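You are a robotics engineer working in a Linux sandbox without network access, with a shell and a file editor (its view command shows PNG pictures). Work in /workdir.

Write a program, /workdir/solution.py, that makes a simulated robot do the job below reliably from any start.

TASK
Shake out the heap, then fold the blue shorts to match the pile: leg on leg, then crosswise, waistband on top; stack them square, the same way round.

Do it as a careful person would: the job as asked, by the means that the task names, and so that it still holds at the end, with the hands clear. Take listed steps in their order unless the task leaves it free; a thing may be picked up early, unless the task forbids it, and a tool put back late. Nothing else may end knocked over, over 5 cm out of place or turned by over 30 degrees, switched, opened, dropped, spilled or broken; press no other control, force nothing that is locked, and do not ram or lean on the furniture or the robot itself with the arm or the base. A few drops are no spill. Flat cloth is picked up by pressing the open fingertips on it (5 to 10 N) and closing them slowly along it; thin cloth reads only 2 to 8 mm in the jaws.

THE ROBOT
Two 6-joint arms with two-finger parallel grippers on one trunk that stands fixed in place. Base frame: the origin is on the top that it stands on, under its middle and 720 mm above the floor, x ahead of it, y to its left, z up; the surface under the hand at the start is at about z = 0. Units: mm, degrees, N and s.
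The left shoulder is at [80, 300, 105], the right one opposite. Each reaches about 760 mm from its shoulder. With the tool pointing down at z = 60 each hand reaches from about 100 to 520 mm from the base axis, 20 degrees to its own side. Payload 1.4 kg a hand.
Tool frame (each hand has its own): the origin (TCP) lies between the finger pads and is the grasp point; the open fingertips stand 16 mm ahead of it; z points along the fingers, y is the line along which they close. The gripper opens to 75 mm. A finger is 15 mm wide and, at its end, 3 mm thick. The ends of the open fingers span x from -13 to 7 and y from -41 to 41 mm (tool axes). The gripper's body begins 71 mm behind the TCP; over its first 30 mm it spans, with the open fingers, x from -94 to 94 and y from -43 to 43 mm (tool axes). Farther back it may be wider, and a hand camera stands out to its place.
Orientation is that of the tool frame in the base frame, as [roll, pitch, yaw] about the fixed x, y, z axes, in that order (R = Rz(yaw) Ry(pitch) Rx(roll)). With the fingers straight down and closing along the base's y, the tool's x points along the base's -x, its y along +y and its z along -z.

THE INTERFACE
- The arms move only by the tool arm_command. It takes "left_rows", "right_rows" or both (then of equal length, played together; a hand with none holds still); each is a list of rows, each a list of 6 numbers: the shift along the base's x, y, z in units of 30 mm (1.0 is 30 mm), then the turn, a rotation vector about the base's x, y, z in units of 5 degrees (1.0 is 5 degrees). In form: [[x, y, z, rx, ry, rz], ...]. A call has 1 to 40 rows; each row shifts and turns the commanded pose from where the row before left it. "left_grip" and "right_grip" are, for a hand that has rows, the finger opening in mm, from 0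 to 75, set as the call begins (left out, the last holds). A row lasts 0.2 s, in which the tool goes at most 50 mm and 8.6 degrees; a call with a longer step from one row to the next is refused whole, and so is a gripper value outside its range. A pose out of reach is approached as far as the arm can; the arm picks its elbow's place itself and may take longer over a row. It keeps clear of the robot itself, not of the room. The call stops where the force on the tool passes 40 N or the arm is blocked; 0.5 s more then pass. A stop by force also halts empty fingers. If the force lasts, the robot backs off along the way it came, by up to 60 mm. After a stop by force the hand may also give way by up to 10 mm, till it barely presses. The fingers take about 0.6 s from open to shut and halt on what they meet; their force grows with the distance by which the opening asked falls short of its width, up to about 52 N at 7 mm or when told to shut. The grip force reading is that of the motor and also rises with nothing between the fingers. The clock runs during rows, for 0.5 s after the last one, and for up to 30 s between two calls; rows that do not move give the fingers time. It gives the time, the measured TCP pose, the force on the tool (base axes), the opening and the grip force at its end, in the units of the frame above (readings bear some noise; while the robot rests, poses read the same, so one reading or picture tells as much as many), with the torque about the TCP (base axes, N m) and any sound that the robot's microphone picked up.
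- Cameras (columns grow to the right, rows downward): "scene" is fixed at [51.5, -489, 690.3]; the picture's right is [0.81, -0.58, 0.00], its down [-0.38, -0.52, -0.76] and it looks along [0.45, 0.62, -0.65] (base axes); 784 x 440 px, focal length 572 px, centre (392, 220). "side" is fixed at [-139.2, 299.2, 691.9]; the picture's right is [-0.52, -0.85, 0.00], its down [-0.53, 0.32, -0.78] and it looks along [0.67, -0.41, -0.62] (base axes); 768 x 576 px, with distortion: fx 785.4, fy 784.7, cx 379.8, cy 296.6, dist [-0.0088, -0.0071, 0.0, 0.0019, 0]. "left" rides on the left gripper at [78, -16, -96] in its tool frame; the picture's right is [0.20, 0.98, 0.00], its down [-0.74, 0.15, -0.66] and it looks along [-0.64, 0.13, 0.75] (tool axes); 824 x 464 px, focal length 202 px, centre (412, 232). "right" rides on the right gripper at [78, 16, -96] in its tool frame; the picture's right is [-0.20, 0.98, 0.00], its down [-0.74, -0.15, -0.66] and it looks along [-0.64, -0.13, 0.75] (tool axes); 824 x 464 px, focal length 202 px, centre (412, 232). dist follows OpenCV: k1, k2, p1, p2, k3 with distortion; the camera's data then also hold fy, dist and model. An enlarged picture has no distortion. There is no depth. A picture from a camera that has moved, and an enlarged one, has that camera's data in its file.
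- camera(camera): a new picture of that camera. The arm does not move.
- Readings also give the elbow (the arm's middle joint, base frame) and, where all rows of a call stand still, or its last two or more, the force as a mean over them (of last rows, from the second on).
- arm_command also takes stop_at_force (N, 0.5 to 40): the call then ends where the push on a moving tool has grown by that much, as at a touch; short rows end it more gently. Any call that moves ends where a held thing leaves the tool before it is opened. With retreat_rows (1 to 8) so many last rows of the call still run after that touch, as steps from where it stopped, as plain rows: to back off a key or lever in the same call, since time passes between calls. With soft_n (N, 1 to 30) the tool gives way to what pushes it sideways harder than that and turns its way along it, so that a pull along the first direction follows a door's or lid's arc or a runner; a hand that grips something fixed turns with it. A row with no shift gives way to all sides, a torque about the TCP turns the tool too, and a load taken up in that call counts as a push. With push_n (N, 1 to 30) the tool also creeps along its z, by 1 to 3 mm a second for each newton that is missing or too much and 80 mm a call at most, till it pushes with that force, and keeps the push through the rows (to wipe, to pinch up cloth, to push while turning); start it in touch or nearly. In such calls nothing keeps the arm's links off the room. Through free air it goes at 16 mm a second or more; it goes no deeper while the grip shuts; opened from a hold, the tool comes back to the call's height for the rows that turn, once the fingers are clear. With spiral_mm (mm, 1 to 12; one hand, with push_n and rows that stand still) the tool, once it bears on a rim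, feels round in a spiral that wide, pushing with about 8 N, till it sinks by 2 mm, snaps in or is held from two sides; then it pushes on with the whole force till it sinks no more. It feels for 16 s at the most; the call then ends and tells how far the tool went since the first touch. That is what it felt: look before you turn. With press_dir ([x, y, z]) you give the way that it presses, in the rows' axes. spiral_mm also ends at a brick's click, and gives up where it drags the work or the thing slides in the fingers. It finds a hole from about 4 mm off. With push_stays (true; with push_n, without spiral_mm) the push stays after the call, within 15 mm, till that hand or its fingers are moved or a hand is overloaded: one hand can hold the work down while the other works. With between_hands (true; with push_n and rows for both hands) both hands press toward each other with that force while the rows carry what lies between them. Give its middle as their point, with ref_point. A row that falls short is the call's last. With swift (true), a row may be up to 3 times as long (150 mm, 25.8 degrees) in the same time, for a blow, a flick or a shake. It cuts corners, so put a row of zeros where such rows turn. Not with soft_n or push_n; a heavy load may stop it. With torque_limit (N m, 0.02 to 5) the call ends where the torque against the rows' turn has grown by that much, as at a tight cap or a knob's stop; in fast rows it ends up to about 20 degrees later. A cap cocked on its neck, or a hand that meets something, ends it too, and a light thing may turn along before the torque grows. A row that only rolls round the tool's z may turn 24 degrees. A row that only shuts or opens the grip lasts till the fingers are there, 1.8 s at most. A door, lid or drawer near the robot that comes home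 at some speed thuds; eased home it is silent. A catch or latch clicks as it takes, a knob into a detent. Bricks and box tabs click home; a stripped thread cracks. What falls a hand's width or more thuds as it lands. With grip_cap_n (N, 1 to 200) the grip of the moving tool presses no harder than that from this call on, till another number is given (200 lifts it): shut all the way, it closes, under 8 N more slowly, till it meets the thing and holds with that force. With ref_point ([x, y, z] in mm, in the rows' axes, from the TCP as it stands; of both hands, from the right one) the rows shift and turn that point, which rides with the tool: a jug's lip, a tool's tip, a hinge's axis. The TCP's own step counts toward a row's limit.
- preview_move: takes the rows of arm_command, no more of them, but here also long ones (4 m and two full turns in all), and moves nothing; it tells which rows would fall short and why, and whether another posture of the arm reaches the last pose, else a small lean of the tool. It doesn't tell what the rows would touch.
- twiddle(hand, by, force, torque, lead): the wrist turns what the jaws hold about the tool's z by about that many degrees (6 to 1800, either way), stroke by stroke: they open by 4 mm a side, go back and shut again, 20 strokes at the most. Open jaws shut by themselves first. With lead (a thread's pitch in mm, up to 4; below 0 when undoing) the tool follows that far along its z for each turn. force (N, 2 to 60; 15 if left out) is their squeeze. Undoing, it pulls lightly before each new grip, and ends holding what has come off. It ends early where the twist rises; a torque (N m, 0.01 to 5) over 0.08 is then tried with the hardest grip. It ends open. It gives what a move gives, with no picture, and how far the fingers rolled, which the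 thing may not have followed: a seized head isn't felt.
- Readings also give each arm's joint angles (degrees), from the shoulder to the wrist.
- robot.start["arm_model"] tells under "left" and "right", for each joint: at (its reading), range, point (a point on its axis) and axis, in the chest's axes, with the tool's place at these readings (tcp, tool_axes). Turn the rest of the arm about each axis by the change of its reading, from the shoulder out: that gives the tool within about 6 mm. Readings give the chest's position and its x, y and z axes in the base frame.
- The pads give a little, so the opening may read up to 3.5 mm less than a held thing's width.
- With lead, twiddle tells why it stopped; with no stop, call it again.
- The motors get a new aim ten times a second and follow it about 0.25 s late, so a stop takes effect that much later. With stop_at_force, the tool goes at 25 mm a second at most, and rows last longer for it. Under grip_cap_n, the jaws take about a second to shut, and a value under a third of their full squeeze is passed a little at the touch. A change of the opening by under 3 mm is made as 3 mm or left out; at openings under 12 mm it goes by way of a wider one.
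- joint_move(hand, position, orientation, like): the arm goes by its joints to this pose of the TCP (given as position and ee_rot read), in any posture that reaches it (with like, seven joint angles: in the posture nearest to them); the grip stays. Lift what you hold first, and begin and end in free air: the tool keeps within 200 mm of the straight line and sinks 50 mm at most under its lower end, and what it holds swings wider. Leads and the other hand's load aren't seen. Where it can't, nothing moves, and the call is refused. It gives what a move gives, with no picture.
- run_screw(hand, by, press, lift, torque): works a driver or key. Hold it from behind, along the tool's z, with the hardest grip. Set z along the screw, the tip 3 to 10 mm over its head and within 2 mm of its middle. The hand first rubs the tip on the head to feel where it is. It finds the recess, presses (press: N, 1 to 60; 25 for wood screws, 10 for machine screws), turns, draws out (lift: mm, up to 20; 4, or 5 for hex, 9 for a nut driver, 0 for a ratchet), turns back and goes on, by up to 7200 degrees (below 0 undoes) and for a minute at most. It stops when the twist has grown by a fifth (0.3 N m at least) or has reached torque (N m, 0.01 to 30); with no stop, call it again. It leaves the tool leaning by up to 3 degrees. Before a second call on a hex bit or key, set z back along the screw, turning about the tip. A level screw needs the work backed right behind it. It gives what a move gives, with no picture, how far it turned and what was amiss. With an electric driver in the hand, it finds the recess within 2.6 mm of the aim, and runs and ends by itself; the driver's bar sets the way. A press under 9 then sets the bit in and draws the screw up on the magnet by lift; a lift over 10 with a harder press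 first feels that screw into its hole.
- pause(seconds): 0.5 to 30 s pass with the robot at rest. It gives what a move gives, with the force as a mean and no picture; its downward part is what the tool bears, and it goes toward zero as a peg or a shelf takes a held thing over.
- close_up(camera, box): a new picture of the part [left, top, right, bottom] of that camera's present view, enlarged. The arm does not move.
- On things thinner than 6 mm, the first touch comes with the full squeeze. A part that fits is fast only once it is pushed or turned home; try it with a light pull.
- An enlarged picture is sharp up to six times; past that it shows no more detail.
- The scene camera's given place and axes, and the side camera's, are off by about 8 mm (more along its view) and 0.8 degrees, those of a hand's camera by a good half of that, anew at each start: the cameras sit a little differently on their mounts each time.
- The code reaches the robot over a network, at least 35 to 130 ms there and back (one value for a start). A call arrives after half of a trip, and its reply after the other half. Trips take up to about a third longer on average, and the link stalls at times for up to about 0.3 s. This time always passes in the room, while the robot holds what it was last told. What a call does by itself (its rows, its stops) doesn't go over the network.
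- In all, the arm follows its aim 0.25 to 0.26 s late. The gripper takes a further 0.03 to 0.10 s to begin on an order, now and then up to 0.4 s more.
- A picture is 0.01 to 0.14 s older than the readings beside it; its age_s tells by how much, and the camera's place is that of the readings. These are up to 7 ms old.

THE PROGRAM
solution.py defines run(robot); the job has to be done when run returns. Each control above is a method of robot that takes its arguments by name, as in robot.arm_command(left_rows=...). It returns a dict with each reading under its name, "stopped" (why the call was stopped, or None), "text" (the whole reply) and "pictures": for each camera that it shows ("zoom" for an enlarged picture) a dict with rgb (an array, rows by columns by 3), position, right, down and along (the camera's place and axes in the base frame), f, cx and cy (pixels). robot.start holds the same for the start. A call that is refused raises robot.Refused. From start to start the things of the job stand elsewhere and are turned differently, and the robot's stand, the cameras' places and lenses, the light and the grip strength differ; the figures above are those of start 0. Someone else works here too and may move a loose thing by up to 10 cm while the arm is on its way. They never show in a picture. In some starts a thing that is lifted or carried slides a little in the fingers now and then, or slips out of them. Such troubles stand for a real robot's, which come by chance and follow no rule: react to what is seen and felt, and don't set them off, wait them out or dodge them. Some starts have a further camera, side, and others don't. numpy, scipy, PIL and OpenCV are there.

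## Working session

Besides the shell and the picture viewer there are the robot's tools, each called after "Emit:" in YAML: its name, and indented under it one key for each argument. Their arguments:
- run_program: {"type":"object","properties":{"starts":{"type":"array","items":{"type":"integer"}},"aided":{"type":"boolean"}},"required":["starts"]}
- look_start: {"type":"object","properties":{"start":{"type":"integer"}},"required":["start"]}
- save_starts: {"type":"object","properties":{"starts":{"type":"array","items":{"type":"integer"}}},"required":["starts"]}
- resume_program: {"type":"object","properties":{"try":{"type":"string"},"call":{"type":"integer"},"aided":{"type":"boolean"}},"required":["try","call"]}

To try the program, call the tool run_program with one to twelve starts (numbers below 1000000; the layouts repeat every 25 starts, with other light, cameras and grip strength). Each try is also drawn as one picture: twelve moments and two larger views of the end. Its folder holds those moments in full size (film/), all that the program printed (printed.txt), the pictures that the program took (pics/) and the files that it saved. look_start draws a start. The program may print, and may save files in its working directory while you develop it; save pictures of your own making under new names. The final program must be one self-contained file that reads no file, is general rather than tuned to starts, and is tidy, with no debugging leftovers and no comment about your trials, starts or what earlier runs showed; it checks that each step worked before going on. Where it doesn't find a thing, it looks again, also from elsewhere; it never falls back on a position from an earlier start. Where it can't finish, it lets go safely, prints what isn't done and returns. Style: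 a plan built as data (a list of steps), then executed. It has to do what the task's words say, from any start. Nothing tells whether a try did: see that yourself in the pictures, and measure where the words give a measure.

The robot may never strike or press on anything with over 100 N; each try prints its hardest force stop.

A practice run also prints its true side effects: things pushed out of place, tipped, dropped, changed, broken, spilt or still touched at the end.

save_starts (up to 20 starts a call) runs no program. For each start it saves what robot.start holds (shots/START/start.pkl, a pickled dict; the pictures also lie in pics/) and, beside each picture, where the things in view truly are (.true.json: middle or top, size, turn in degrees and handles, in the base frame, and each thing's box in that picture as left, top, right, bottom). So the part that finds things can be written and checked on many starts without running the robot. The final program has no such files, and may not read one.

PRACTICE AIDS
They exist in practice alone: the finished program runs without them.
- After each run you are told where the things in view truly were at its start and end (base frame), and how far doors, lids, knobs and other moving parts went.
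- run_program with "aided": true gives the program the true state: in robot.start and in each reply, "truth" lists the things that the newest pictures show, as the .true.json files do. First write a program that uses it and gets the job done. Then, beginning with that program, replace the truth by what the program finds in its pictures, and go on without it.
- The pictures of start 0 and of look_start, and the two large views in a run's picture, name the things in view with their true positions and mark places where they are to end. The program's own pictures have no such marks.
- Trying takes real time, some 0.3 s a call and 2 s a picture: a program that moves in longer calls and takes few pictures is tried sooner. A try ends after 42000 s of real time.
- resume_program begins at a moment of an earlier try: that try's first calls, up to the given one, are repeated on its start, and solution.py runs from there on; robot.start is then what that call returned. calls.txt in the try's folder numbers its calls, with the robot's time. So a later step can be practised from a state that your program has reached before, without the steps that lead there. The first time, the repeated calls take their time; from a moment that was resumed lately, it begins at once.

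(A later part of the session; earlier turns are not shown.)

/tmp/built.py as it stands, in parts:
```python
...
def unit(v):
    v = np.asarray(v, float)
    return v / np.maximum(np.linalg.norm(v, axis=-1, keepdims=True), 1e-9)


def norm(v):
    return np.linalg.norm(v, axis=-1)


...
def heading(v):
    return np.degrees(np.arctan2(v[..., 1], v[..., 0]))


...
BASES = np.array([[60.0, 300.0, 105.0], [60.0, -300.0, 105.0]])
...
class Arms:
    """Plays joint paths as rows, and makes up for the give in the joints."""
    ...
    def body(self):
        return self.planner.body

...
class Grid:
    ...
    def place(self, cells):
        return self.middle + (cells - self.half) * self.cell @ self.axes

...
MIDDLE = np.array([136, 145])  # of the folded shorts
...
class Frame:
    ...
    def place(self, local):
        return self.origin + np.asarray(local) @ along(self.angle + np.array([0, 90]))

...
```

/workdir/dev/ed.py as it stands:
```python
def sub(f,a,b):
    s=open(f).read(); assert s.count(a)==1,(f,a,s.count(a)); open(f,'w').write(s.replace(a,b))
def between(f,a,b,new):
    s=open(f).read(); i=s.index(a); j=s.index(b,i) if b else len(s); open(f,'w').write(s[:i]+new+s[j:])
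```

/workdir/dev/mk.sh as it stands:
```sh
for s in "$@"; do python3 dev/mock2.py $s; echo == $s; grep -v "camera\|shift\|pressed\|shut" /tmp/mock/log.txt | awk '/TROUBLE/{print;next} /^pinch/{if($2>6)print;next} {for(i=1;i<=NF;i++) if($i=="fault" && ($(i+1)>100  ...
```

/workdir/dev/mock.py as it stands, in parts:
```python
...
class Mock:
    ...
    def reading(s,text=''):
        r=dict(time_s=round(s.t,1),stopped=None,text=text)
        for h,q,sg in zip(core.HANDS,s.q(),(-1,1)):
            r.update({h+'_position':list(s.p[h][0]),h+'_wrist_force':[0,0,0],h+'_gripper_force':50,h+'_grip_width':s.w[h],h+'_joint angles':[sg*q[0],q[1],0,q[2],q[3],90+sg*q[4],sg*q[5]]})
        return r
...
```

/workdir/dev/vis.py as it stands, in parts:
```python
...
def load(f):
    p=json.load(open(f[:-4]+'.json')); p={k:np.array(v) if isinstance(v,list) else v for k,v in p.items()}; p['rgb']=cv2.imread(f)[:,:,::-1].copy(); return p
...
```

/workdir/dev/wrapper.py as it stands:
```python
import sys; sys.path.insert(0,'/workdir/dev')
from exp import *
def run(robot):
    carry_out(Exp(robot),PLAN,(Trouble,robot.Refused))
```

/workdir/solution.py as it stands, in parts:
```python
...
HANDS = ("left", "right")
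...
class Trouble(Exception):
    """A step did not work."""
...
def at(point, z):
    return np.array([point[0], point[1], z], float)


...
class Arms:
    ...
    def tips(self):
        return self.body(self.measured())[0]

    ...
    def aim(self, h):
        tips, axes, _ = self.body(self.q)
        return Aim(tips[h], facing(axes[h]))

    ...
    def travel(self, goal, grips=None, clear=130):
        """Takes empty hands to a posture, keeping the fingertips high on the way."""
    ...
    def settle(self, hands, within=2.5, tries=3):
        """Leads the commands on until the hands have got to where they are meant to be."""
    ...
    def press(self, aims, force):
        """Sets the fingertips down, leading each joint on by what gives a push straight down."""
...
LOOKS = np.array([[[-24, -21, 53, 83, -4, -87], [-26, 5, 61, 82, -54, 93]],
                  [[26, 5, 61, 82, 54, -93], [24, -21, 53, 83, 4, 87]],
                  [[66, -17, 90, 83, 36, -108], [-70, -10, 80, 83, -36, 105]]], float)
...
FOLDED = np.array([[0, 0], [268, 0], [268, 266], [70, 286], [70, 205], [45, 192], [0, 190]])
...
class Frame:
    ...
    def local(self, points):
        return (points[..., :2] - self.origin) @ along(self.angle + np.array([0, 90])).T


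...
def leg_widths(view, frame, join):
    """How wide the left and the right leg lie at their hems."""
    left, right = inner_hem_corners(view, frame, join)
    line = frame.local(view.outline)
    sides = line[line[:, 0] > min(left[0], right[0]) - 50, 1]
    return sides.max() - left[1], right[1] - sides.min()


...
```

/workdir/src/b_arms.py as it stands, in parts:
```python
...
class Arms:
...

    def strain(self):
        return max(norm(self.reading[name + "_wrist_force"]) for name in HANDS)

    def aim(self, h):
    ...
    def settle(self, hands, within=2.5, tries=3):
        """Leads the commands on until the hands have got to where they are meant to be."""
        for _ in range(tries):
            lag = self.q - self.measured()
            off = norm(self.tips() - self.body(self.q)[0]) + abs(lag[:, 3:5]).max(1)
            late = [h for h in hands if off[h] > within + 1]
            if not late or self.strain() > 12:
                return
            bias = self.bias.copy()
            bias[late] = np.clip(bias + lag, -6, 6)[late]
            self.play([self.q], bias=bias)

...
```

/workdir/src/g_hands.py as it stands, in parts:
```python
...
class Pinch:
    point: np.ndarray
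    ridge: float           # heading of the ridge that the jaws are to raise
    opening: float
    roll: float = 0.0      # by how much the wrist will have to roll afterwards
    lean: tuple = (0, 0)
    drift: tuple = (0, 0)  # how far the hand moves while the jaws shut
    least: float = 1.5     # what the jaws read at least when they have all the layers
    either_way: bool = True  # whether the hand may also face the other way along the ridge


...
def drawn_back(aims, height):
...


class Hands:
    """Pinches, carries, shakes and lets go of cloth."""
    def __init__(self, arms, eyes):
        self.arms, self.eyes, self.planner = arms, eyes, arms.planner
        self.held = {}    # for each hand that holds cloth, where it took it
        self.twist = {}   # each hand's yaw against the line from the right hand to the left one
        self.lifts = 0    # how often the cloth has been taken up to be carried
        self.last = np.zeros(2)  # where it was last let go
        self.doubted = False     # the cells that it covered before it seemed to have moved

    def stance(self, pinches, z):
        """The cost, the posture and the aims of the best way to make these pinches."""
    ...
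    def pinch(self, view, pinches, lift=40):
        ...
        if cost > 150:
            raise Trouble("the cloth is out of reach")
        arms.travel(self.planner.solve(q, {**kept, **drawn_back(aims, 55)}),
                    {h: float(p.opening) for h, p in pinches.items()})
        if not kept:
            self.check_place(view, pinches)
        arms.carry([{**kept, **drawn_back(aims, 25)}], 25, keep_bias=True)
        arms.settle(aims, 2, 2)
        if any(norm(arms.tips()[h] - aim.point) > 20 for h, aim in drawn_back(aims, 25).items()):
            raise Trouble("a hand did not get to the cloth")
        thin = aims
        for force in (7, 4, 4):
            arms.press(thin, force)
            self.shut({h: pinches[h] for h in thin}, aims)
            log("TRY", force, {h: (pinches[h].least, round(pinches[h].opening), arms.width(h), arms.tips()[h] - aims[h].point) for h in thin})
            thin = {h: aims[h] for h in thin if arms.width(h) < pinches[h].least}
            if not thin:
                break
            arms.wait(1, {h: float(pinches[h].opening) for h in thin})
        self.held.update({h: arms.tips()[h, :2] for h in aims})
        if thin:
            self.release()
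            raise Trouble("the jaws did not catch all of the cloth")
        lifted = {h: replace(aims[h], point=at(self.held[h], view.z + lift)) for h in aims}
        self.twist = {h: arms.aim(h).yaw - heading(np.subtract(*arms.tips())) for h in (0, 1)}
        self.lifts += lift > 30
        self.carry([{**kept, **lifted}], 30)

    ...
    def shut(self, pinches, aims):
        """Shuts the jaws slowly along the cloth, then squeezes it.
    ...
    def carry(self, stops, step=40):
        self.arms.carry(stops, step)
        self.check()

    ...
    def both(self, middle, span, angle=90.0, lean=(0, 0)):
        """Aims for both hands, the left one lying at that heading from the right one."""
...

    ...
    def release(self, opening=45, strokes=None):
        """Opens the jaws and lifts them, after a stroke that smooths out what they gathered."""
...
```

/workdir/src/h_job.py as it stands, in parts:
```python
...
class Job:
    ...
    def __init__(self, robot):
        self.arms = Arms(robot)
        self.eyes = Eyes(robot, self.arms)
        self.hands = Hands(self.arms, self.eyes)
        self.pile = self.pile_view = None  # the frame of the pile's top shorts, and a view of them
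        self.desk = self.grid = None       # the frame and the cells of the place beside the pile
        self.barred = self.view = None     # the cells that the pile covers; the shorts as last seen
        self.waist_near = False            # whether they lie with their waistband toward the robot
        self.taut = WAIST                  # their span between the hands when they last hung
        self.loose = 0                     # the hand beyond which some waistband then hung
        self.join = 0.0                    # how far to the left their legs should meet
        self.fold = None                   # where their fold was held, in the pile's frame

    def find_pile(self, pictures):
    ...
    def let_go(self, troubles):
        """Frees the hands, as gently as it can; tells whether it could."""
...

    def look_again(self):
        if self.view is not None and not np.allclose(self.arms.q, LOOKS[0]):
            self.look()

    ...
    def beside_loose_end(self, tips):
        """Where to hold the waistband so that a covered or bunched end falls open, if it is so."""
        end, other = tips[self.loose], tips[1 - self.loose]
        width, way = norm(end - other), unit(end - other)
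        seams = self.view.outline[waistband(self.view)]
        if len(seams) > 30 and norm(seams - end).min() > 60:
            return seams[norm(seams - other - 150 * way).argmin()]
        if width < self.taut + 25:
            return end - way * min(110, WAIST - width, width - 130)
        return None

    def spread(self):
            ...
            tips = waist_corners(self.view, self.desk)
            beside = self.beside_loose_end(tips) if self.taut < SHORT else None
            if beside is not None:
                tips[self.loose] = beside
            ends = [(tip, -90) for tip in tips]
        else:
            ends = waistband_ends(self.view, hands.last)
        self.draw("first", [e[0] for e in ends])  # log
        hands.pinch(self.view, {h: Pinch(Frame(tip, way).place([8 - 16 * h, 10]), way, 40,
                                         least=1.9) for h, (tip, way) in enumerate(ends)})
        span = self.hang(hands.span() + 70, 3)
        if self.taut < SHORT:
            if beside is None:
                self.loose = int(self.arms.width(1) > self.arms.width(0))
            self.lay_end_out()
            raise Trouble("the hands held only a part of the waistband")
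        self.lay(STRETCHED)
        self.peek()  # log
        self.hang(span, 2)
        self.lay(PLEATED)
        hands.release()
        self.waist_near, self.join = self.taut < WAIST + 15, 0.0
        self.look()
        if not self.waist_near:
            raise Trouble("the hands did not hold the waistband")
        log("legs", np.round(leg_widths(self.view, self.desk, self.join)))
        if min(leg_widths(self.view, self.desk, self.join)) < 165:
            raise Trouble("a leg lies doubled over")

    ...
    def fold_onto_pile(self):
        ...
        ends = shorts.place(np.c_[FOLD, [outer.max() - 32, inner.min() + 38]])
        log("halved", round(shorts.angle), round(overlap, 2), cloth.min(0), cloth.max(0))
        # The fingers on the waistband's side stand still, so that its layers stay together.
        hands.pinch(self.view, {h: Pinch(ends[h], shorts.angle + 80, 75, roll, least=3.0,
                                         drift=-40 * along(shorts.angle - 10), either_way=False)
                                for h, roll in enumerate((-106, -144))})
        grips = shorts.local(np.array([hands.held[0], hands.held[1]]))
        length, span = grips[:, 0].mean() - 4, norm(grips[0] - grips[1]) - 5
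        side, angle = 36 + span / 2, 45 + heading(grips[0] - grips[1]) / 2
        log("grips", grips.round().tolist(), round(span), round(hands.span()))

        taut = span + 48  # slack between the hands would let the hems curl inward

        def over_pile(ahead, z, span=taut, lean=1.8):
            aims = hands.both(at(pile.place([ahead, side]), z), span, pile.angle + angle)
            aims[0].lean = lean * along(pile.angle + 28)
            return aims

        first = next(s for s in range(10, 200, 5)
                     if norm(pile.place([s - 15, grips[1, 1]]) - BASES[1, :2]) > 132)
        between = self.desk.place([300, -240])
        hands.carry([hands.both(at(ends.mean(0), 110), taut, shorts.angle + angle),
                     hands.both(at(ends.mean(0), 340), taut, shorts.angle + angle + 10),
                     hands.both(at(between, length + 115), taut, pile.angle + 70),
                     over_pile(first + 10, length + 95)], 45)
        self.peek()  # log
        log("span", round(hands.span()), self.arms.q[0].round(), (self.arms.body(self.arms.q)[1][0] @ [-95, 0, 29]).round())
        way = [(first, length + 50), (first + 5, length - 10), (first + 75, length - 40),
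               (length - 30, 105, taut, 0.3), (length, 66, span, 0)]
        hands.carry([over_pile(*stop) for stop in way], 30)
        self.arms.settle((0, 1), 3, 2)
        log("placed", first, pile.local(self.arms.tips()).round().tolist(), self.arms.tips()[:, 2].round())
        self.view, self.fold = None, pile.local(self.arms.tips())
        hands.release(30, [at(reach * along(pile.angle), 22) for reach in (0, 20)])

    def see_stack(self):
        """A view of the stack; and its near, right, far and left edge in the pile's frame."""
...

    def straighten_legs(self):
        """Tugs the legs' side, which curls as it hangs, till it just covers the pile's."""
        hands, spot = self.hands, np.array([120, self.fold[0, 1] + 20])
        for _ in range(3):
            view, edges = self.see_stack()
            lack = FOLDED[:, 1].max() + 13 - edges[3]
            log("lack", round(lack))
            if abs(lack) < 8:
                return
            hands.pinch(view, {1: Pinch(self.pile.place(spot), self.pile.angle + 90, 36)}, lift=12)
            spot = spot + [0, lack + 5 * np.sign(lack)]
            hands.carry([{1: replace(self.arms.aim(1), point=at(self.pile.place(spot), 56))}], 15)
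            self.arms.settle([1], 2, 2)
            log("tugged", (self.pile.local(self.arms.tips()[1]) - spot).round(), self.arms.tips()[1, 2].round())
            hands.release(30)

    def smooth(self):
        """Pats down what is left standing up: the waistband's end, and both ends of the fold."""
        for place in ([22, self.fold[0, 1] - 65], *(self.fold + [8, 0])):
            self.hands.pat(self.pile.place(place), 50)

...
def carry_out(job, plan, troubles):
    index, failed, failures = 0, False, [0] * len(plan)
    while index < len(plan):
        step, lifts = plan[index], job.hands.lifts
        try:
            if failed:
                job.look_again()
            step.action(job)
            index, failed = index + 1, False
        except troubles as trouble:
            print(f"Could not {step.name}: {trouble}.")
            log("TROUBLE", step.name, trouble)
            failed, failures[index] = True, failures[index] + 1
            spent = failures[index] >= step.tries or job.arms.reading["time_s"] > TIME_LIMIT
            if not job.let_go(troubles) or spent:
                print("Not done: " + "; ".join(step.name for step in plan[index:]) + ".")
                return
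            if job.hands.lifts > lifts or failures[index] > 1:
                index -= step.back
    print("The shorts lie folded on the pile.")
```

```bash
cd /workdir; python3 - <<'E'
import sys; sys.path.insert(0,'dev')
from ed import *
sub('dev/rg.py',"pe=np.array(re.search(r'pile \\[(.*?)\\] (-?\\d+)',e)[1].split(),float)","m=re.search(r'pile \\[(.*?)\\] (-?\\d+)',e); pe=np.array(m[1].split(),float) if m else 0")
E
python3 dev/rg.py 034 035 036 037
```

```text
276 skew  4.9 line  3.6 hemY [247. 268.] hi 278 n [29. -1.] | pred hem [271. 287.] n -13 | got hem [253 264] n [26 16] y 3 276 | d [-18. -23.  29.]
282 skew  6.8 line  5.2 hemY [267. 258.] hi 289 n [15. 16.] | pred hem [306. 292.] n 2 | got hem [287 221] n [-7 27] y 9 299 | d [-19. -71.  25.]
283 skew  8.1 line  6.2 hemY [263. 250.] hi 287 n [ 5. 14.] | pred hem [308. 295.] n 1 | got hem [310 284] n [-8 33] y 15 310 | d [  2. -11.  32.]
287 skew 10.0 line  7.8 hemY [233. 250.] hi 280 n [4. 4.] | pred hem [282. 303.] n -11 | got hem [ 48 260] n [-6  4] y -78 275 | d [-234.  -43.   15.]
289 skew  3.7 line  3.0 hemY [241. 263.] hi 281 n [ 9. 13.] | pred hem [260. 281.] n 4 | got hem [282 309] n [-16  28] y -1 296 | d [22. 28. 24.]
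290 skew  6.1 line  5.0 hemY [272. 255.] hi 288 n [2. 2.] | pred hem [306. 289.] n -9 | got hem [294 235] n [-15  13] y 7 303 | d [-12. -54.  22.]
292 skew  3.7 line  2.2 hemY [267. 267.] hi 279 n [ 30. -11.] | pred hem [284. 284.] n -20 | got hem [282 273] n [10  4] y 4 293 | d [ -2. -11.  24.]
294 skew  5.3 line  3.8 hemY [268. 253.] hi 289 n [14.  3.] | pred hem [298. 280.] n -8 | got hem [317 254] n [-7 18] y 9 317 | d [ 19. -26.  26.]
295 skew  5.3 line  4.7 hemY [246. 244.] hi 281 n [15. -0.] | pred hem [278. 273.] n -8 | got hem [290 268] n [-6 15] y 9 294 | d [12. -5. 23.]
296 skew  5.0 line  2.9 hemY [262. 269.] hi 282 n [12.  7.] | pred hem [286. 292.] n -8 | got hem [276 198] n [30 24] y 16 277 | d [-10. -94.  32.]
298 skew  6.8 line  5.6 hemY [247. 260.] hi 281 n [15.  4.] | pred hem [286. 298.] n -7 | got hem [288 298] n [-11   9] y 9 288 | d [ 2.  0. 16.]
300 skew  4.7 line  3.8 hemY [233. 265.] hi 287 n [21.  0.] | pred hem [252. 283.] n -16 | got hem [283 279] n [3 4] y -5 291 | d [31. -4. 20.]
301 skew  3.6 line  3.4 hemY [262. 254.] hi 281 n [ 30. -12.] | pred hem [277. 267.] n -24 | got hem [264 257] n [12  9] y 6 278 | d [-13. -10.  33.]
302 skew  8.0 line  7.2 hemY [261. 253.] hi 279 n [28. -1.] | pred hem [302. 292.] n -16 | got hem [295 266] n [ 8 14] y -5 307 | d [ -7. -26.  30.]
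303 skew  5.5 line  4.2 hemY [256. 251.] hi 281 n [22.  5.] | pred hem [279. 271.] n -13 | got hem [284 244] n [ 16 -10] y -13 292 | d [  5. -27.   3.]
304 skew  5.5 line  3.6 hemY [225. 271.] hi 284 n [22.  5.] | pred hem [247. 294.] n -12 | got hem [246 272] n [ 1 29] y -9 251 | d [ -1. -22.  41.]
306 skew  7.2 line  4.7 hemY [210. 262.] hi 282 n [22.  3.] | pred hem [241. 293.] n -17 | got hem [276 255] n [-1 20] y -4 283 | d [ 35. -38.  37.]
316 skew  6.4 line  3.3 hemY [212. 272.] hi 282 n [10. -5.] | pred hem [244. 296.] n -27 | got hem [203 285] n [ 5 -7] y -15 287 | d [-41. -11.  20.]
318 skew  4.7 line  3.1 hemY [268. 249.] hi 285 n [13.  0.] | pred hem [287. 266.] n -16 | got hem [255 249] n [ 1 -3] y -7 273 | d [-32. -17.  13.]
321 skew  6.3 line  6.4 hemY [250. 268.] hi 284 n [19.  8.] | pred hem [287. 299.] n -4 | got hem [253 263] n [ 2 11] y -3 266 | d [-34. -36.  15.]
346 skew  6.2 line  5.3 hemY [265. 277.] hi 288 n [21. 18.] | pred hem [274. 305.] n 2 | got hem [261 260] n [ 8 13] y -11 273 | d [-13. -45.  11.]
350 skew  6.2 line  4.1 hemY [266. 245.] hi 288 n [24.  0.] | pred hem [295. 275.] n -15 | got hem [294 260] n [0 9] y 1 294 | d [ -1. -15.  24.]
351 skew  5.8 line  4.0 hemY [239. 255.] hi 278 n [23.  5.] | pred hem [267. 278.] n -12 | got hem [246 270] n [ 0 38] y 11 260 | d [-21.  -8.  50.]
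354 skew  2.9 line  1.8 hemY [269.  41.] hi 288 n [5. 9.] | pred hem [265.  39.] n -16 | got hem [253  65] n [-23  17] y -8 266 | d [-12.  26.  33.]
355 skew  6.1 line  5.5 hemY [248. 247.] hi 278 n [16.  9.] | pred hem [281. 278.] n -4 | got hem [268 259] n [ 5 27] y -8 268 | d [-13. -19.  31.]
357 skew  6.1 line  3.8 hemY [267. 268.] hi 284 n [19.  7.] | pred hem [289. 285.] n -18 | got hem [274 231] n [ 3 -4] y -15 288 | d [-15. -54.  14.]
358 skew  6.2 line  4.4 hemY [271. 235.] hi 296 n [10. 12.] | pred hem [291. 256.] n -13 | got hem [294 266] n [-16  35] y 2 309 | d [ 3. 10. 48.]
359 skew  7.8 line  5.1 hemY [250. 241.] hi 287 n [43. 19.] | pred hem [293. 274.] n 1 | got hem [315 262] n [19 25] y -5 315 | d [ 22. -12.  24.]
360 skew  5.5 line  3.9 hemY [230. 248.] hi 278 n [19.  5.] | pred hem [254. 271.] n -11 | got hem [271 257] n [-5 16] y -12 278 | d [ 17. -14.  27.]
361 skew  5.7 line  3.5 hemY [258. 219.] hi 284 n [16.  3.] | pred hem [284. 245.] n -14 | got hem [282 247] n [-4 22] y 2 292 | d [-2.  2. 36.]
362 skew  6.2 line  3.3 hemY [240. 254.] hi 279 n [19. -4.] | pred hem [265. 275.] n -25 | got hem [275 275] n [-6 27] y 9 275 | d [10.  0. 52.]
364 skew  5.2 line  2.9 hemY [253. 264.] hi 279 n [10. 10.] | pred hem [272. 282.] n -10 | got hem [279 266] n [-9 17] y 2 284 | d [  7. -16.  27.]
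365 skew  5.8 line  3.5 hemY [258. 267.] hi 281 n [16.  9.] | pred hem [287. 295.] n -5 | got hem [279 270] n [-1 21] y 5 294 | d [ -8. -25.  26.]
366 skew  5.9 line  3.5 hemY [259. 247.] hi 286 n [16.  3.] | pred hem [287. 271.] n -15 | got hem [295 256] n [2 8] y -2 295 | d [  8. -15.  23.]
367 skew  4.0 line  3.6 hemY [253. 265.] hi 287 n [10. 14.] | pred hem [276. 283.] n 4 | got hem [283 284] n [-1 10] y 1 283 | d [7. 1. 6.]
368 skew  4.0 line  4.1 hemY [274. 253.] hi 281 n [8. 6.] | pred hem [289. 268.] n -8 | got hem [272 210] n [-14  17] y -2 285 | d [-17. -58.  25.]
369 skew  5.8 line  3.4 hemY [264. 258.] hi 292 n [12. 11.] | pred hem [281. 271.] n -16 | got hem [286 268] n [-9 24] y -1 286 | d [ 5. -3. 40.]
370 skew  3.5 line  2.7 hemY [236. 253.] hi 280 n [13. 10.] | pred hem [246. 264.] n -7 | got hem [268 268] n [ 3 10] y -7 268 | d [22.  4. 17.]
371 skew  4.3 line  3.3 hemY [249. 267.] hi 282 n [ 76. 219.] | pred hem [267. 281.] n 206 | got hem [231 247] n [46 46] y -25 259 | d [ -36.  -34. -160.]
373 skew  6.5 line  4.0 hemY [207. 270.] hi 282 n [ 50. 210.] | pred hem [234. 292.] n 190 | got hem [236 279] n [  0 138] y -13 261 | d [  2. -13. -52.]
374 skew  5.8 line  5.3 hemY [260. 252.] hi 275 n [14.  4.] | pred hem [288. 279.] n -10 | got hem [289 276] n [-5 32] y 2 291 | d [ 1. -3. 42.]
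```

```bash
cd /workdir; cat dev/core.py | head -30; cat dev/mock2.py | head -70; cat dev/build.py
```

```text
import glob as _g
from spy import log
for _f in sorted(_g.glob('/workdir/src/*.py')): exec(compile(open(_f).read(),_f,'exec'))
# kinematic dry run with drawn cloth
import sys,os; sys.path.insert(0,'/workdir/dev'); sys.path.insert(0,'/workdir')
from mock import *; import exp,core; from core import *; from data import saved
os.environ['START']=sys.argv[1]; os.makedirs('/tmp/mock',exist_ok=True); os.chdir('/tmp/mock'); open('log.txt','w')
m=Mock(int(sys.argv[1])%25)
class Fake:
    def __init__(s,P): s.P=np.array(P,float); s.place=np.zeros(3); s.axes=np.eye(3)
    def sort(s,pts): return 2*filled(s.g,s.P).astype(np.float32)-1
    def lines(s,pts): return np.zeros(pts.shape[:2])+.1
def fake(e,P): f=Fake(P); f.g=e.grid; return View(e.grid,[f])
def stackview(j): f=Fake(j.pile.place(FOLDED)); f.g=Grid(j.pile.place(MIDDLE),230,2.); return View(f.g,[f],50)
def survey(s):
    t=s.r.truth['folded shorts']; s.pile=Frame(Frame(np.array(t['centre'][:2]),t['yaw']-90).place([-136,-145]),t['yaw']-90); c=s.pile.place([136,145])
    s.arms.planner.bumps[2:]=[(c,180,45)]; s.desk=Frame(np.array([0,np.clip(c[1]+410,-40,175)]),0); s.grid=Grid(s.desk.place([400,0]),(340,360),2.); s.arms.travel(LOOKS[0])
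    oc=s.oc(); F=Frame(oc[3][:2],heading(oc[2]-oc[3])); s.view=fake(s,F.place([[-50,0],[150,20],[150,-200],[-80,-200]]))
    core.heap_holds=lambda v:((F.place([-13,2])+SH,along(F.angle+111)),(F.place([69,23])+SH,along(F.angle+68)))
SH=np.zeros(2)
def look(s):
    if int(sys.argv[1])%25==13 and not SH.any(): SH[:]=70,-100; return s.arms.travel(LOOKS[0],{0:75,1:75})
    z1=s.arms.tips()[1,2]; t=s.arms.tips()[:,:2]; s.arms.travel(LOOKS[0],{0:75,1:75}); f=Frame(t.mean(0),heading(t[0]-t[1])-90); T=s.r.truth['blue shorts']
    pair=s.arms.q is not None and z1>200
    if pair: f=s.f
    s.f=f; G=6 if pair else 22
    if abs(f.angle)<5:
        T['own_corners']=[list(p)+[0] for p in f.place([[300,-250],[300,250],[0,180],[0,-180]])]; T['neck']=list(f.origin)+[0]; L=300
        s.view=fake(s,f.place([[-10,-175],[L,-250],[L,-G],[L-100,0],[L,G],[L,250],[-10,175]]))
    else: s.view=fake(s,Frame(t[0]+[20,25],-80).place(HALVED))
exp.Exp.survey=survey; exp.Exp.look=look; exp.Exp.draw=lambda *a:0; core.bared=lambda *a:0; [setattr(t,'action',a) for t,a in((PLAN[0],survey),(PLAN[-1],lambda j:j.arms.travel(LOOKS[1])))]; _e=iter([280,298]); exp.Exp.see_stack=lambda j:(j.arms.travel(LOOKS[1]),j.arms.travel(np.array([LOOKS[1][0],LOOKS[2][1]])),(stackview(j),np.r_[0,0,0,next(_e)]))[2]; core.waistband=lambda v:np.ones(len(v.outline),bool); exp.waistband_ends=lambda v,n:[(p,-90) for p in waist_corners(v,Frame(np.zeros(2),0))]; exp.Exp.end=lambda s:s.view
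def resume(s,run,start):
    survey(s); s.view=saved(run,start,os.environ.get('VIEW','half'))[0]; s.grid=s.view.grid
exp.Exp.resume=resume
_span=Hands.span; Hands.span=lambda s:min(_span(s),365)
import solution; solution.run(m)
import glob,re,sys
src=''.join(open(f).read().rstrip('\n')+'\n\n\n' for f in sorted(glob.glob('/workdir/src/*.py')))
out=[l for l in src.rstrip('\n').split('\n') if not(re.match(r'\s*log\(',l) or l.rstrip().endswith('# log'))]
for i,l in enumerate(out):
    if len(l)>100: print('long',i+1,len(l),l.strip()[:50])
s='\n'.join(out)+'\n'; compile(s,'solution.py','exec'); open(sys.argv[1] if len(sys.argv)>1 else '/workdir/solution.py','w').write(s); print(len(out),'lines')
```

```bash
cd /workdir; cat > dev/t_pin.py <<'E'
import sys,glob,json; sys.path.insert(0,'/workdir/dev')
from core import *
import pickle
np.set_printoptions(suppress=True,precision=0,linewidth=200)
class R: start=pickle.load(open('shots/0/start.pkl','rb'))
for s in range(25):
    T=[t for f in glob.glob(f'shots/{s}/pics/*.true.json') for t in (lambda d:d if isinstance(d,list) else d['things'])(json.load(open(f))) if t['name']=='folded shorts' and t['centre'][2]>25]
    if not T: print(s,'?'); continue
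    t=T[0]; pile=Frame(Frame(np.array(t['centre'][:2]),t['yaw']-90).place([-136,-145]),t['yaw']-90)
    a=Arms(R); h=Hands(a,None); a.planner.bumps[2:]=[(pile.place(MIDDLE),180,45)]
    p=pile.place([115,250]); w=pile.place([30,80]); out=[]
    for lean in (0.3,0.6):
        d=unit(p-BASES[0,:2])
        c,q,aims,_=h.stance({0:Pinch(p,heading(d),36,lean=lean*d),1:Pinch(w,heading(w-BASES[1,:2]),30)},47)
        ax=a.body(q)[1]
        out.append(f"c{c:5.1f} tilt {np.degrees(np.arccos(-ax[:,2,2]))} q0{q[0]} q1{q[1]}")
    print(s,round(norm(p-BASES[0,:2])),round(norm(w-BASES[1,:2])),out[0][:22],'|',out[1])
E
python3 dev/t_pin.py
```

```text
0 607 284 c  0.6 tilt [34.  2.]  | c  0.1 tilt [37.  1.] q0[-55.  56.  43.  45.   0.  -0.] q1[-14.  15. 102.  64.  -0.   0.]
1 500 166 c  0.2 tilt [17.  7.]  | c  0.2 tilt [33.  7.] q0[-61.  29.  85.  32.   0.  -0.] q1[ -4.  -5. 125.  66.  -0.   1.]
2 553 197 c  0.2 tilt [26.  2.]  | c  0.0 tilt [31.  2.] q0[-60.  45.  60.  44.   0.  -0.] q1[-14.  -3. 122.  63.  -0.   0.]
3 588 230 c  0.4 tilt [30.  1.]  | c  0.0 tilt [34.  2.] q0[-58.  52.  48.  46.   0.  -0.] q1[-15.   4. 115.  63.  -0.   0.]
4 657 293 c  1.5 tilt [45.  1.]  | c  0.4 tilt [45.  1.] q0[-57.  64.  31.  40.   0.   0.] q1[-25.  17. 100.  65.  -0.   0.]
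5 569 246 c  0.2 tilt [28.  1.]  | c  0.0 tilt [32.  1.] q0[-56.  49.  53.  46.   0.  -0.] q1[-11.   7. 112.  63.  -0.   0.]
6 652 313 c  1.4 tilt [44.  1.]  | c  0.3 tilt [44.  1.] q0[-58.  63.  33.  40.   0.  -0.] q1[-25.  20.  95.  66.  -0.   0.]
7 611 221 c  0.7 tilt [35.  2.]  | c  0.0 tilt [35.  2.] q0[-66.  62.  30.  53.   0.  -0.] q1[-37.   2. 117.  63.   0.  -0.]
8 660 313 c  1.6 tilt [45.  2.]  | c  0.4 tilt [46.  1.] q0[-58.  64.  32.  39.   0.   0.] q1[-25.  21.  94.  66.  -0.   0.]
9 615 292 c  0.7 tilt [36.  1.]  | c  0.1 tilt [38.  1.] q0[-53.  57.  40.  45.   0.  -0.] q1[-13.  16. 101.  64.  -0.   0.]
10 611 295 c  0.6 tilt [35.  1.]  | c  0.1 tilt [37.  0.] q0[-53.  56.  42.  45.   0.  -0.] q1[-13.  16. 100.  64.  -0.   0.]
11 556 231 c  0.2 tilt [26.  2.]  | c  0.0 tilt [32.  1.] q0[-57.  44.  61.  42.   0.  -0.] q1[-11.   3. 116.  62.  -0.   0.]
12 647 308 c  1.3 tilt [43.  2.]  | c  0.3 tilt [43.  1.] q0[-56.  62.  33.  41.   0.  -0.] q1[-22.  19.  96.  65.  -0.   0.]
13 498 434 c  0.1 tilt [19.  5.]  | c  0.1 tilt [29.  5.] q0[-44.  33.  79.  40.   0.  -0.] q1[10. 44. 57. 74. -0.  0.]
14 573 200 c  0.2 tilt [27.  2.]  | c  0.0 tilt [32.  2.] q0[-63.  50.  52.  47.   0.  -0.] q1[-24.  -2. 121.  63.  -0.   0.]
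15 594 204 c  0.4 tilt [32.  2.]  | c  0.0 tilt [32.  2.] q0[-65.  61.  30.  57.   0.  -0.] q1[-33.  -2. 121.  63.   0.  -0.]
16 546 236 c  0.1 tilt [24.  2.]  | c  0.0 tilt [32.  1.] q0[-56.  42.  65.  41.   0.  -0.] q1[ -7.   5. 114.  62.  -0.   0.]
17 538 219 c  0.1 tilt [23.  2.]  | c  0.0 tilt [31.  1.] q0[-55.  40.  68.  41.   0.  -0.] q1[ -2.   1. 118.  62.  -0.   0.]
18 536 193 c  0.1 tilt [23.  2.]  | c  0.0 tilt [32.  1.] q0[-61.  40.  69.  40.   0.  -0.] q1[-13.  -4. 123.  62.  -0.   0.]
19 595 196 c  0.5 tilt [32.  2.]  | c  0.0 tilt [32.  2.] q0[-64.  61.  30.  57.   0.  -0.] q1[-30.  -3. 122.  63.   0.  -0.]
20 544 227 c  0.1 tilt [24.  2.]  | c  0.0 tilt [32.  1.] q0[-55.  42.  65.  41.   0.  -0.] q1[ -3.   3. 116.  62.  -0.   0.]
21 517 141 c  2.4 tilt [21. 33.]  | c  2.4 tilt [31. 33.] q0[-65.  35.  75.  38.   0.  -0.] q1[-18.  16. 116.  81.  -1.   1.]
22 ?
23 598 277 c  0.5 tilt [33.  1.]  | c  0.0 tilt [35.  1.] q0[-53.  54.  44.  46.   0.  -0.] q1[-10.  13. 104.  63.  -0.   0.]
24 569 223 c  0.2 tilt [28.  2.]  | c  0.0 tilt [32.  2.] q0[-58.  48.  54.  46.   0.  -0.] q1[-13.   3. 117.  63.  -0.   0.]
```

```bash
cd /workdir; python3 - <<'E'
import sys; sys.path.insert(0,'dev')
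from ed import *
g='src/g_hands.py'; j='src/h_job.py'
sub(g,"""    least: float = 1.5     # what the jaws read at least when they have all the layers
""","""    least: float = 1.5     # what the jaws read with all the layers; 0 to only hold them down
""")
sub(g,"""        if any(norm(arms.tips()[h] - aim.point) > 20 for h, aim in drawn_back(aims, 25).items()):
            raise Trouble("a hand did not get to the cloth")
        thin = aims
        for force in (7, 4, 4):
            arms.press(thin, force)
            self.shut({h: pinches[h] for h in thin}, aims)
""","""        misses = [arms.tips()[h] - aim.point for h, aim in drawn_back(aims, 25).items()]
        log("misses", np.round(misses).tolist())
        if (np.abs(misses) > [20, 20, 40]).any():
            raise Trouble("a hand did not get to the cloth")
        thin = aims
        for force in (7, 4, 4):
            arms.press(thin, force)
            self.shut({h: pinches[h] for h in thin if pinches[h].least}, aims)
""")
sub(g,"""        if thin:
            self.release()
""","""        self.misses = self.misses + 1 if thin else 0
        if thin:
            self.release()
""")
sub(g,"""        lifted = {h: replace(aims[h], point=at(self.held[h], view.z + lift)) for h in aims}
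""","""        lifted = {h: replace(aims[h], point=at(self.held[h], view.z + lift))
                  for h in aims if pinches[h].least}
""")
sub(g,"""        self.last = np.zeros(2)  # where it was last let go
""","""        self.misses = 0   # how many pinches in a row have not caught all of it
        self.last = np.zeros(2)  # where it was last let go
""")
sub(g,"misses = [arms.tips()[h] - aim.point for","offs = [arms.tips()[h] - aim.point for")
sub(g,'log("misses", np.round(misses).tolist())','log("offs", np.round(offs).tolist())')
sub(g,"np.abs(misses)","np.abs(offs)")
sub(j,"if width < self.taut + 25:","if width < self.taut + 5:")
sub(j,"""        hands.pinch(self.view, {h: Pinch(Frame(tip, way).place([8 - 16 * h, 10]), way, 40,
                                         least=1.9) for h, (tip, way) in enumerate(ends)})
""","""        inset = 10 + 6 * min(hands.misses, 2)
        hands.pinch(self.view, {h: Pinch(Frame(tip, way).place([8 - 16 * h, inset]), way, 40,
                                         least=1.9) for h, (tip, way) in enumerate(ends)})
""")
sub(j,"""        if min(leg_widths(self.view, self.desk, self.join)) < 165:
""","""        if min(leg_widths(self.view, self.desk, self.join)) < self.leg:
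            self.leg -= 15  # a leg that keeps its turn here can still fall open in the next fold
""")
sub(j,"""        self.join = 0.0                    # how far to the left their legs should meet
""","""        self.join = 0.0                    # how far to the left their legs should meet
        self.leg = 165.0                   # how wide each leg has to lie
""")
sub(j,"""        def over_pile(ahead, z, span=taut, lean=1.8):
            aims = hands.both(at(pile.place([ahead, side]), z), span, pile.angle + angle)
""","""        def over_pile(ahead, z, aside=0, span=taut, lean=1.8):
            aims = hands.both(at(pile.place([ahead, side + aside]), z), span, pile.angle + angle)
""")
sub(j,"side, angle = 36 + span / 2,","side, angle = 33 + span / 2,")
sub(j,"""        way = [(first, length + 50), (first + 5, length - 10), (first + 75, length - 40),
               (length - 30, 105, taut, 0.3), (length, 66, span, 0)]
""","""        # Drawn taut, the right arm gives more than the left, which the first stops make up for.
        way = [(first, length + 50, -9), (first + 5, length - 10, -9), (first + 75, length - 40, 3),
               (length - 30, 105, 3, taut, 0.3), (length, 66, 0, span, 0)]
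""")
sub(j,"over_pile(first + 10, length + 95)]","over_pile(first + 10, length + 95, -9)]")
between(j,"    def straighten_legs(self):","    def smooth(self):",'''    def straighten_legs(self):
        """Holds the waistband down and tugs the legs' side till it just covers the pile's."""
        hands, pile, spot = self.hands, self.pile, np.array([115, self.fold[0, 1] + 22])
        waist, reach = pile.place([30, 90]), unit(pile.place(spot) - BASES[0, :2])
        for _ in range(3):
            view, edges = self.see_stack()
            lack = FOLDED[:, 1].max() + 13 - edges[3]
            log("lack", round(lack))
            if abs(lack) < 8:
                return
            hands.pinch(view, {0: Pinch(pile.place(spot), heading(reach), 36, lean=0.5 * reach),
                               1: Pinch(waist, heading(waist - BASES[1, :2]), 30, least=0)}, 12)
            log("took", (pile.local(hands.held[0]) - spot).round())
            spot = pile.local(hands.held[0]) + [0, lack + 5 * np.sign(lack)]
            hands.carry([{0: replace(self.arms.aim(0), point=at(pile.place(spot), 58))}], 15)
            self.arms.settle([0], 2, 2)
            log("tugged", (pile.local(self.arms.tips()[0]) - spot).round(), self.arms.tips()[0, 2].round())
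            hands.release(30)

''')
sub(j,'''    def look_again(self):
''','''    def withdraw(self, troubles):
        try:
            self.arms.travel(LOOKS[0])
        except troubles as trouble:
            print(f"Could not take the hands away: {trouble}.")

    def look_again(self):
''')
sub(j,'''            if not job.let_go(troubles) or spent:
                print(''','''            free = job.let_go(troubles)
            if spent or not free:
                if free:
                    job.withdraw(troubles)
                print(''')
E
cp dev/wrapper.py solution.py; sh dev/mk.sh 0 7 21 2>&1 | tail -20; grep -A40 "^placed" /tmp/mock/log.txt | cut -c1-200 | head -44
```

```text
The shorts lie folded on the pile.
== 0
pinch 12.0 [[-31.0, 35.0, 84.0, 39.0, -11.0, -26.0], [65.0, 22.0, 106.0, 35.0, 29.0, 57.0]] {0: (array([475.,  68.,   0.]), 0, -3), 1: (array([277.,  42.,   0.]), 0, 4)}
The shorts lie folded on the pile.
== 7
pinch 14.6 [[-39.0, 43.0, 69.0, 53.0, -10.0, -36.0], [62.0, 11.0, 119.0, 37.0, 22.0, 58.0]] {0: (array([439.,   6.,   0.]), 0, -1), 1: (array([243., -20.,   0.]), 0, 2)}
The shorts lie folded on the pile.
== 21
pinch 6.3 [[-55.0, -16.0, 145.0, 33.0, -22.0, -49.0], [52.0, 66.0, 30.0, 59.0, 22.0, 40.0]] {0: (array([220., 137.,   0.]), 0, -2), 1: (array([453., 136.,   0.]), 0, 8)}
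#72 t=133.2 real=5 cpu=0.08 16  L[147. 294. 100.]  w25/50 R[219. -81. 103.]  w25/50 n[177 136   0]  fault 128.0 jump 8 q [[15, -22, 131, 86, 21, 51], [45, -3, 112, 69, 0, 94]]
pinch 11.0 [[-30.0, 30.0, 92.0, 39.0, -9.0, -26.0], [69.0, 26.0, 98.0, 44.0, 25.0, 64.0]] {0: (array([443.,  92.,   0.]), 0, -2), 1: (array([247.,  66.,   0.]), 0, 3)}
placed 10 [[219.0, 234.0], [224.0, 33.0]] [66. 66.]
#87 t=161.8 real=7 cpu=0.00 1 {'left_grip': 30, 'right_grip': 30} L[ 378. -180.   81.] F[0 0 0] w30/50 R[ 390. -385.   82.] F[0 0 0] w30/50 n[177 136   0]  fault 0.1 jump 0 q [[-53, 58, 31, 74, -3, -1
#88 t=163.4 real=7 cpu=0.04 5  L[ 377. -178.  167.] F[0 0 0] w30/50 R[ 408. -384.  169.] F[0 0 0] w30/50 n[177 136   0]  fault 0.1 jump 4 q [[-52, 50, 31, 74, 1, -115], [-6, 11, 83, 78, 1, -94]]
#89 t=167.0 real=7 cpu=0.04 15 {'swift': True} L[414. 295. 408.] F[0 0 0] w30/50 R[ 251. -180.  487.] F[0 0 0] w30/50 n[177 136   0]  fault 0.0 jump 16 q [[26, 5, 61, 82, 54, -93], [24, -21, 53, 83, 4
#90 t=169.4 real=7 cpu=0.03 9 {'swift': True} L[414. 295. 408.] F[0 0 0] w30/50 R[ 279. -516.  347.] F[0 0 0] w30/50 n[177 136   0]  fault 0.0 jump 14 q [[26, 5, 61, 82, 54, -93], [-70, -10, 80, 83, -
lack 19
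pinch 2.6 [[-65.0, 39.0, 67.0, 47.0, 0.0, -0.0], [-15.0, 18.0, 115.0, 82.0, -1.0, 1.0]] {0: (array([ 277., -163.,   47.]), -65, -65), 1: (array([ 195., -331.,   47.]), -13, -16)}
#91 t=172.8 real=7 cpu=0.58 14 {'swift': True, 'left_grip': 36.0, 'right_grip': 30.0} L[ 262. -132.  116.] F[0 0 0] w36.0/50 R[ 199. -332.  118.] F[0 0 0] w30.0/50 n[177 136   0]  fault 0.1 jump 9 q [
#92 t=None real=7 cpu=0.00 camera left ([[415, 201, 1], [402, 331, 1], [298, 327, 5], [276, 178, 2], [346, 285, 1]], 0.18, 115.0) ([[415, 201, 1], [402, 331, 1], [298, 327, 5], [276, 178, 2], [346, 28
#93 t=None real=7 cpu=0.00 camera right ([[415, 201, 1], [402, 331, 1], [298, 327, 5], [276, 178, 2], [346, 285, 1]], 0.18, 115.0) ([[415, 201, 1], [402, 331, 1], [298, 327, 5], [276, 178, 2], [346, 2
#94 t=174.0 real=7 cpu=0.02 3  L[ 268. -145.   86.] F[0 0 0] w36.0/50 R[ 203. -333.   86.] F[0 0 0] w30.0/50 n[177 136   0]  fault 0.0 jump 7 q [[-65, 35, 68, 50, 0, 0], [-14, 11, 114, 85, -1, 1]]
offs [[-0.0, 0.0, -0.0], [0.0, -0.0, 0.0]]
#95 t=175.6 real=7 cpu=0.03 5  L[ 264. -136.   29.] F[0 0 0] w36.0/50 R[ 225. -339.   38.] F[0 0 0] w30.0/50 n[177 136   0]  fault 0.0 jump 3 q [[-65, 41, 70, 50, 0, 0], [-14, 19, 115, 74, -1, 1]]
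#96 t=176.4 real=7 cpu=0.00 1 {'grip_cap_n': 25, 'left_grip': 0} L[ 264. -136.   29.] F[0 0 0] w4/50 R[ 225. -339.   38.] F[0 0 0] w30.0/50 n[177 136   0]  fault 0.0 jump 0 q [[-65, 41, 70, 50, 0, 0],
#97 t=177.2 real=7 cpu=0.00 1 {'grip_cap_n': 45, 'left_grip': 0} L[ 264. -136.   29.] F[0 0 0] w4/50 R[ 225. -339.   38.] F[0 0 0] w30.0/50 n[177 136   0]  fault 0.0 jump 0 q [[-65, 41, 70, 50, 0, 0],
#98 t=178.0 real=7 cpu=0.00 1 {'grip_cap_n': 200, 'left_grip': 0} L[ 264. -136.   29.] F[0 0 0] w4/50 R[ 225. -339.   38.] F[0 0 0] w30.0/50 n[177 136   0]  fault 0.0 jump 0 q [[-65, 41, 70, 50, 0, 0]
TRY 7 {0: (1.5, 36, 4, array([-10.6,  22.2, -32.7])), 1: (0, 30, 30.0, array([ 22.4,  -6.4, -23.2]))}
#99 t=179.2 real=7 cpu=0.02 3  L[ 263. -135.   76.] F[0 0 0] w4/50 R[ 226. -340.   38.] F[0 0 0] w30.0/50 n[177 136   0]  fault 0.0 jump 3 q [[-65, 34, 73, 48, 0, 0], [-14, 19, 115, 74, -1, 1]]
took [-10.  22.]
#100 t=180.8 real=8 cpu=0.05 5  L[ 265. -116.   74.] F[0 0 0] w4/50 R[ 226. -340.   38.] F[0 0 0] w30.0/50 n[177 136   0]  fault 0.0 jump 14 q [[-64, 56, 33, 85, 0, 1], [-14, 19, 115, 74, -1, 1]]
tugged [-0.  0.] 58.0
#101 t=181.6 real=8 cpu=0.00 1 {'left_grip': 30, 'right_grip': 30} L[ 265. -116.   74.] F[0 0 0] w30/50 R[ 226. -340.   38.] F[0 0 0] w30/50 n[177 136   0]  fault 0.0 jump 0 q [[-64, 56, 33, 85, 0, 1]
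#102 t=183.8 real=8 cpu=0.05 8  L[ 264. -114.  138.] F[0 0 0] w30/50 R[ 226. -339.  123.] F[0 0 0] w30/50 n[177 136   0]  fault 0.0 jump 6 q [[-64, 47, 34, 85, 0, 1], [-15, -20, 121, 72, 2, 14]]
#103 t=187.2 real=8 cpu=0.04 14 {'swift': True} L[414. 295. 408.] F[0 0 0] w30/50 R[ 251. -180.  487.] F[0 0 0] w30/50 n[177 136   0]  fault 0.0 jump 9 q [[26, 5, 61, 82, 54, -93], [24, -21, 53, 83, 4
#104 t=189.6 real=8 cpu=0.03 9 {'swift': True} L[414. 295. 408.] F[0 0 0] w30/50 R[ 279. -516.  347.] F[0 0 0] w30/50 n[177 136   0]  fault 0.0 jump 14 q [[26, 5, 61, 82, 54, -93], [-70, -10, 80, 83, 
lack 1
#105 t=193.2 real=8 cpu=0.34 15 {'swift': True, 'right_grip': 40} L[290. 433. 275.] F[0 0 0] w30/50 R[ 188. -252.  136.] F[0 0 0] w40/50 n[177 136   0]  fault 0.2 jump 9 q [[30, -10, 80, 80, 0, 0], [1
#106 t=195.6 real=8 cpu=0.06 9  L[290. 433. 275.] F[0 0 0] w30/50 R[ 207. -245.   49.] F[0 0 0] w40/50 n[177 136   0]  fault 0.0 jump 6 q [[30, -10, 80, 80, 0, 0], [19, 20, 115, 79, -1, 1]]
#107 t=197.6 real=8 cpu=0.03 7  L[290. 433. 275.] F[0 0 0] w30/50 R[ 204. -246.  142.] F[0 0 0] w40/50 n[177 136   0]  fault 0.0 jump 7 q [[30, -10, 80, 80, 0, 0], [19, -18, 115, 81, 0, 5]]
#108 t=199.0 real=8 cpu=0.29 4 {'swift': True, 'right_grip': 40} L[290. 433. 275.] F[0 0 0] w30/50 R[ 389. -184.  136.] F[0 0 0] w40/50 n[177 136   0]  fault 0.0 jump 17 q [[30, -10, 80, 80, 0, 0], [2
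#109 t=201.4 real=8 cpu=0.04 9  L[290. 433. 275.] F[0 0 0] w30/50 R[ 391. -183.   58.] F[0 0 0] w40/50 n[177 136   0]  fault 0.0 jump 2 q [[30, -10, 80, 80, 0, 0], [20, 30, 82, 69, 0, 0]]
#110 t=202.8 real=9 cpu=0.03 4  L[290. 433. 275.] F[0 0 0] w30/50 R[ 392. -183.  138.] F[0 0 0] w40/50 n[177 136   0]  fault 0.0 jump 6 q [[30, -10, 80, 80, 0, 0], [20, 27, 68, 84, 0, 0]]
#111 t=204.2 real=9 cpu=0.33 4 {'swift': True, 'right_grip': 40} L[290. 433. 275.] F[0 0 0] w30/50 R[ 397. -384.  136.] F[0 0 0] w40/50 n[177 136   0]  fault 0.0 jump 10 q [[30, -10, 80, 80, 0, 0], [-
#112 t=206.6 real=9 cpu=0.04 9  L[290. 433. 275.] F[0 0 0] w30/50 R[ 400. -385.   58.] F[0 0 0] w40/50 n[177 136   0]  fault 0.0 jump 2 q [[30, -10, 80, 80, 0, 0], [-14, 30, 83, 69, 0, 0]]
#113 t=208.0 real=9 cpu=0.03 4  L[290. 433. 275.] F[0 0 0] w30/50 R[ 401. -385.  138.] F[0 0 0] w40/50 n[177 136   0]  fault 0.0 jump 6 q [[30, -10, 80, 80, 0, 0], [-14, 27, 68, 84, 0, 0]]
#114 t=210.6 real=9 cpu=0.03 10 {'swift': True} L[414. 295. 408.] F[0 0 0] w30/50 R[ 251. -180.  487.] F[0 0 0] w40/50 n[177 136   0]  fault 0.0 jump 12 q [[26, 5, 61, 82, 54, -93], [24, -21, 53, 83, 
```

```bash
cd /workdir; python3 - <<'E'
import sys; sys.path.insert(0,'dev')
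from ed import *
g='src/g_hands.py'; j='src/h_job.py'; b='src/b_arms.py'
sub(b,'''    def strain(self):
        return max(norm(self.reading[name + "_wrist_force"]) for name in HANDS)
''','''    def strain(self, hands=(0, 1)):
        return max(norm(self.reading[HANDS[h] + "_wrist_force"]) for h in hands)
''')
sub(b,"if not late or self.strain() > 12:","if not late or self.strain(hands) > 12:")
sub(j,"""30, least=0)}, 12)""","""30, least=0)}, 18)""")
sub(j,"""            hands.carry([{0: replace(self.arms.aim(0), point=at(pile.place(spot), 58))}], 15)
""","""            pulled = replace(self.arms.aim(0), point=at(pile.place(spot), 60), lean=0.5 * reach)
            hands.carry([{0: pulled}], 15)
""")
E
sh dev/mk.sh 0 7 2>&1 | tail -6; grep "^placed\|^tugged" /tmp/mock/log.txt; python3 dev/build.py /tmp/s.py; cp -r src old/src_040; cat solution.py
```

```text
The shorts lie folded on the pile.
== 0
pinch 12.0 [[-31.0, 35.0, 84.0, 39.0, -11.0, -26.0], [65.0, 22.0, 106.0, 35.0, 29.0, 57.0]] {0: (array([475.,  68.,   0.]), 0, -3), 1: (array([277.,  42.,   0.]), 0, 4)}
The shorts lie folded on the pile.
== 7
pinch 14.6 [[-39.0, 43.0, 69.0, 53.0, -10.0, -36.0], [62.0, 11.0, 119.0, 37.0, 22.0, 58.0]] {0: (array([439.,   6.,   0.]), 0, -1), 1: (array([243., -20.,   0.]), 0, 2)}
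placed 10 [[214.0, 227.0], [222.0, 33.0]] [66. 66.]
tugged [-0. -0.] 60.0
1409 lines
import sys; sys.path.insert(0,'/workdir/dev')
from exp import *
def run(robot):
    carry_out(Exp(robot),PLAN,(Trouble,robot.Refused))
```

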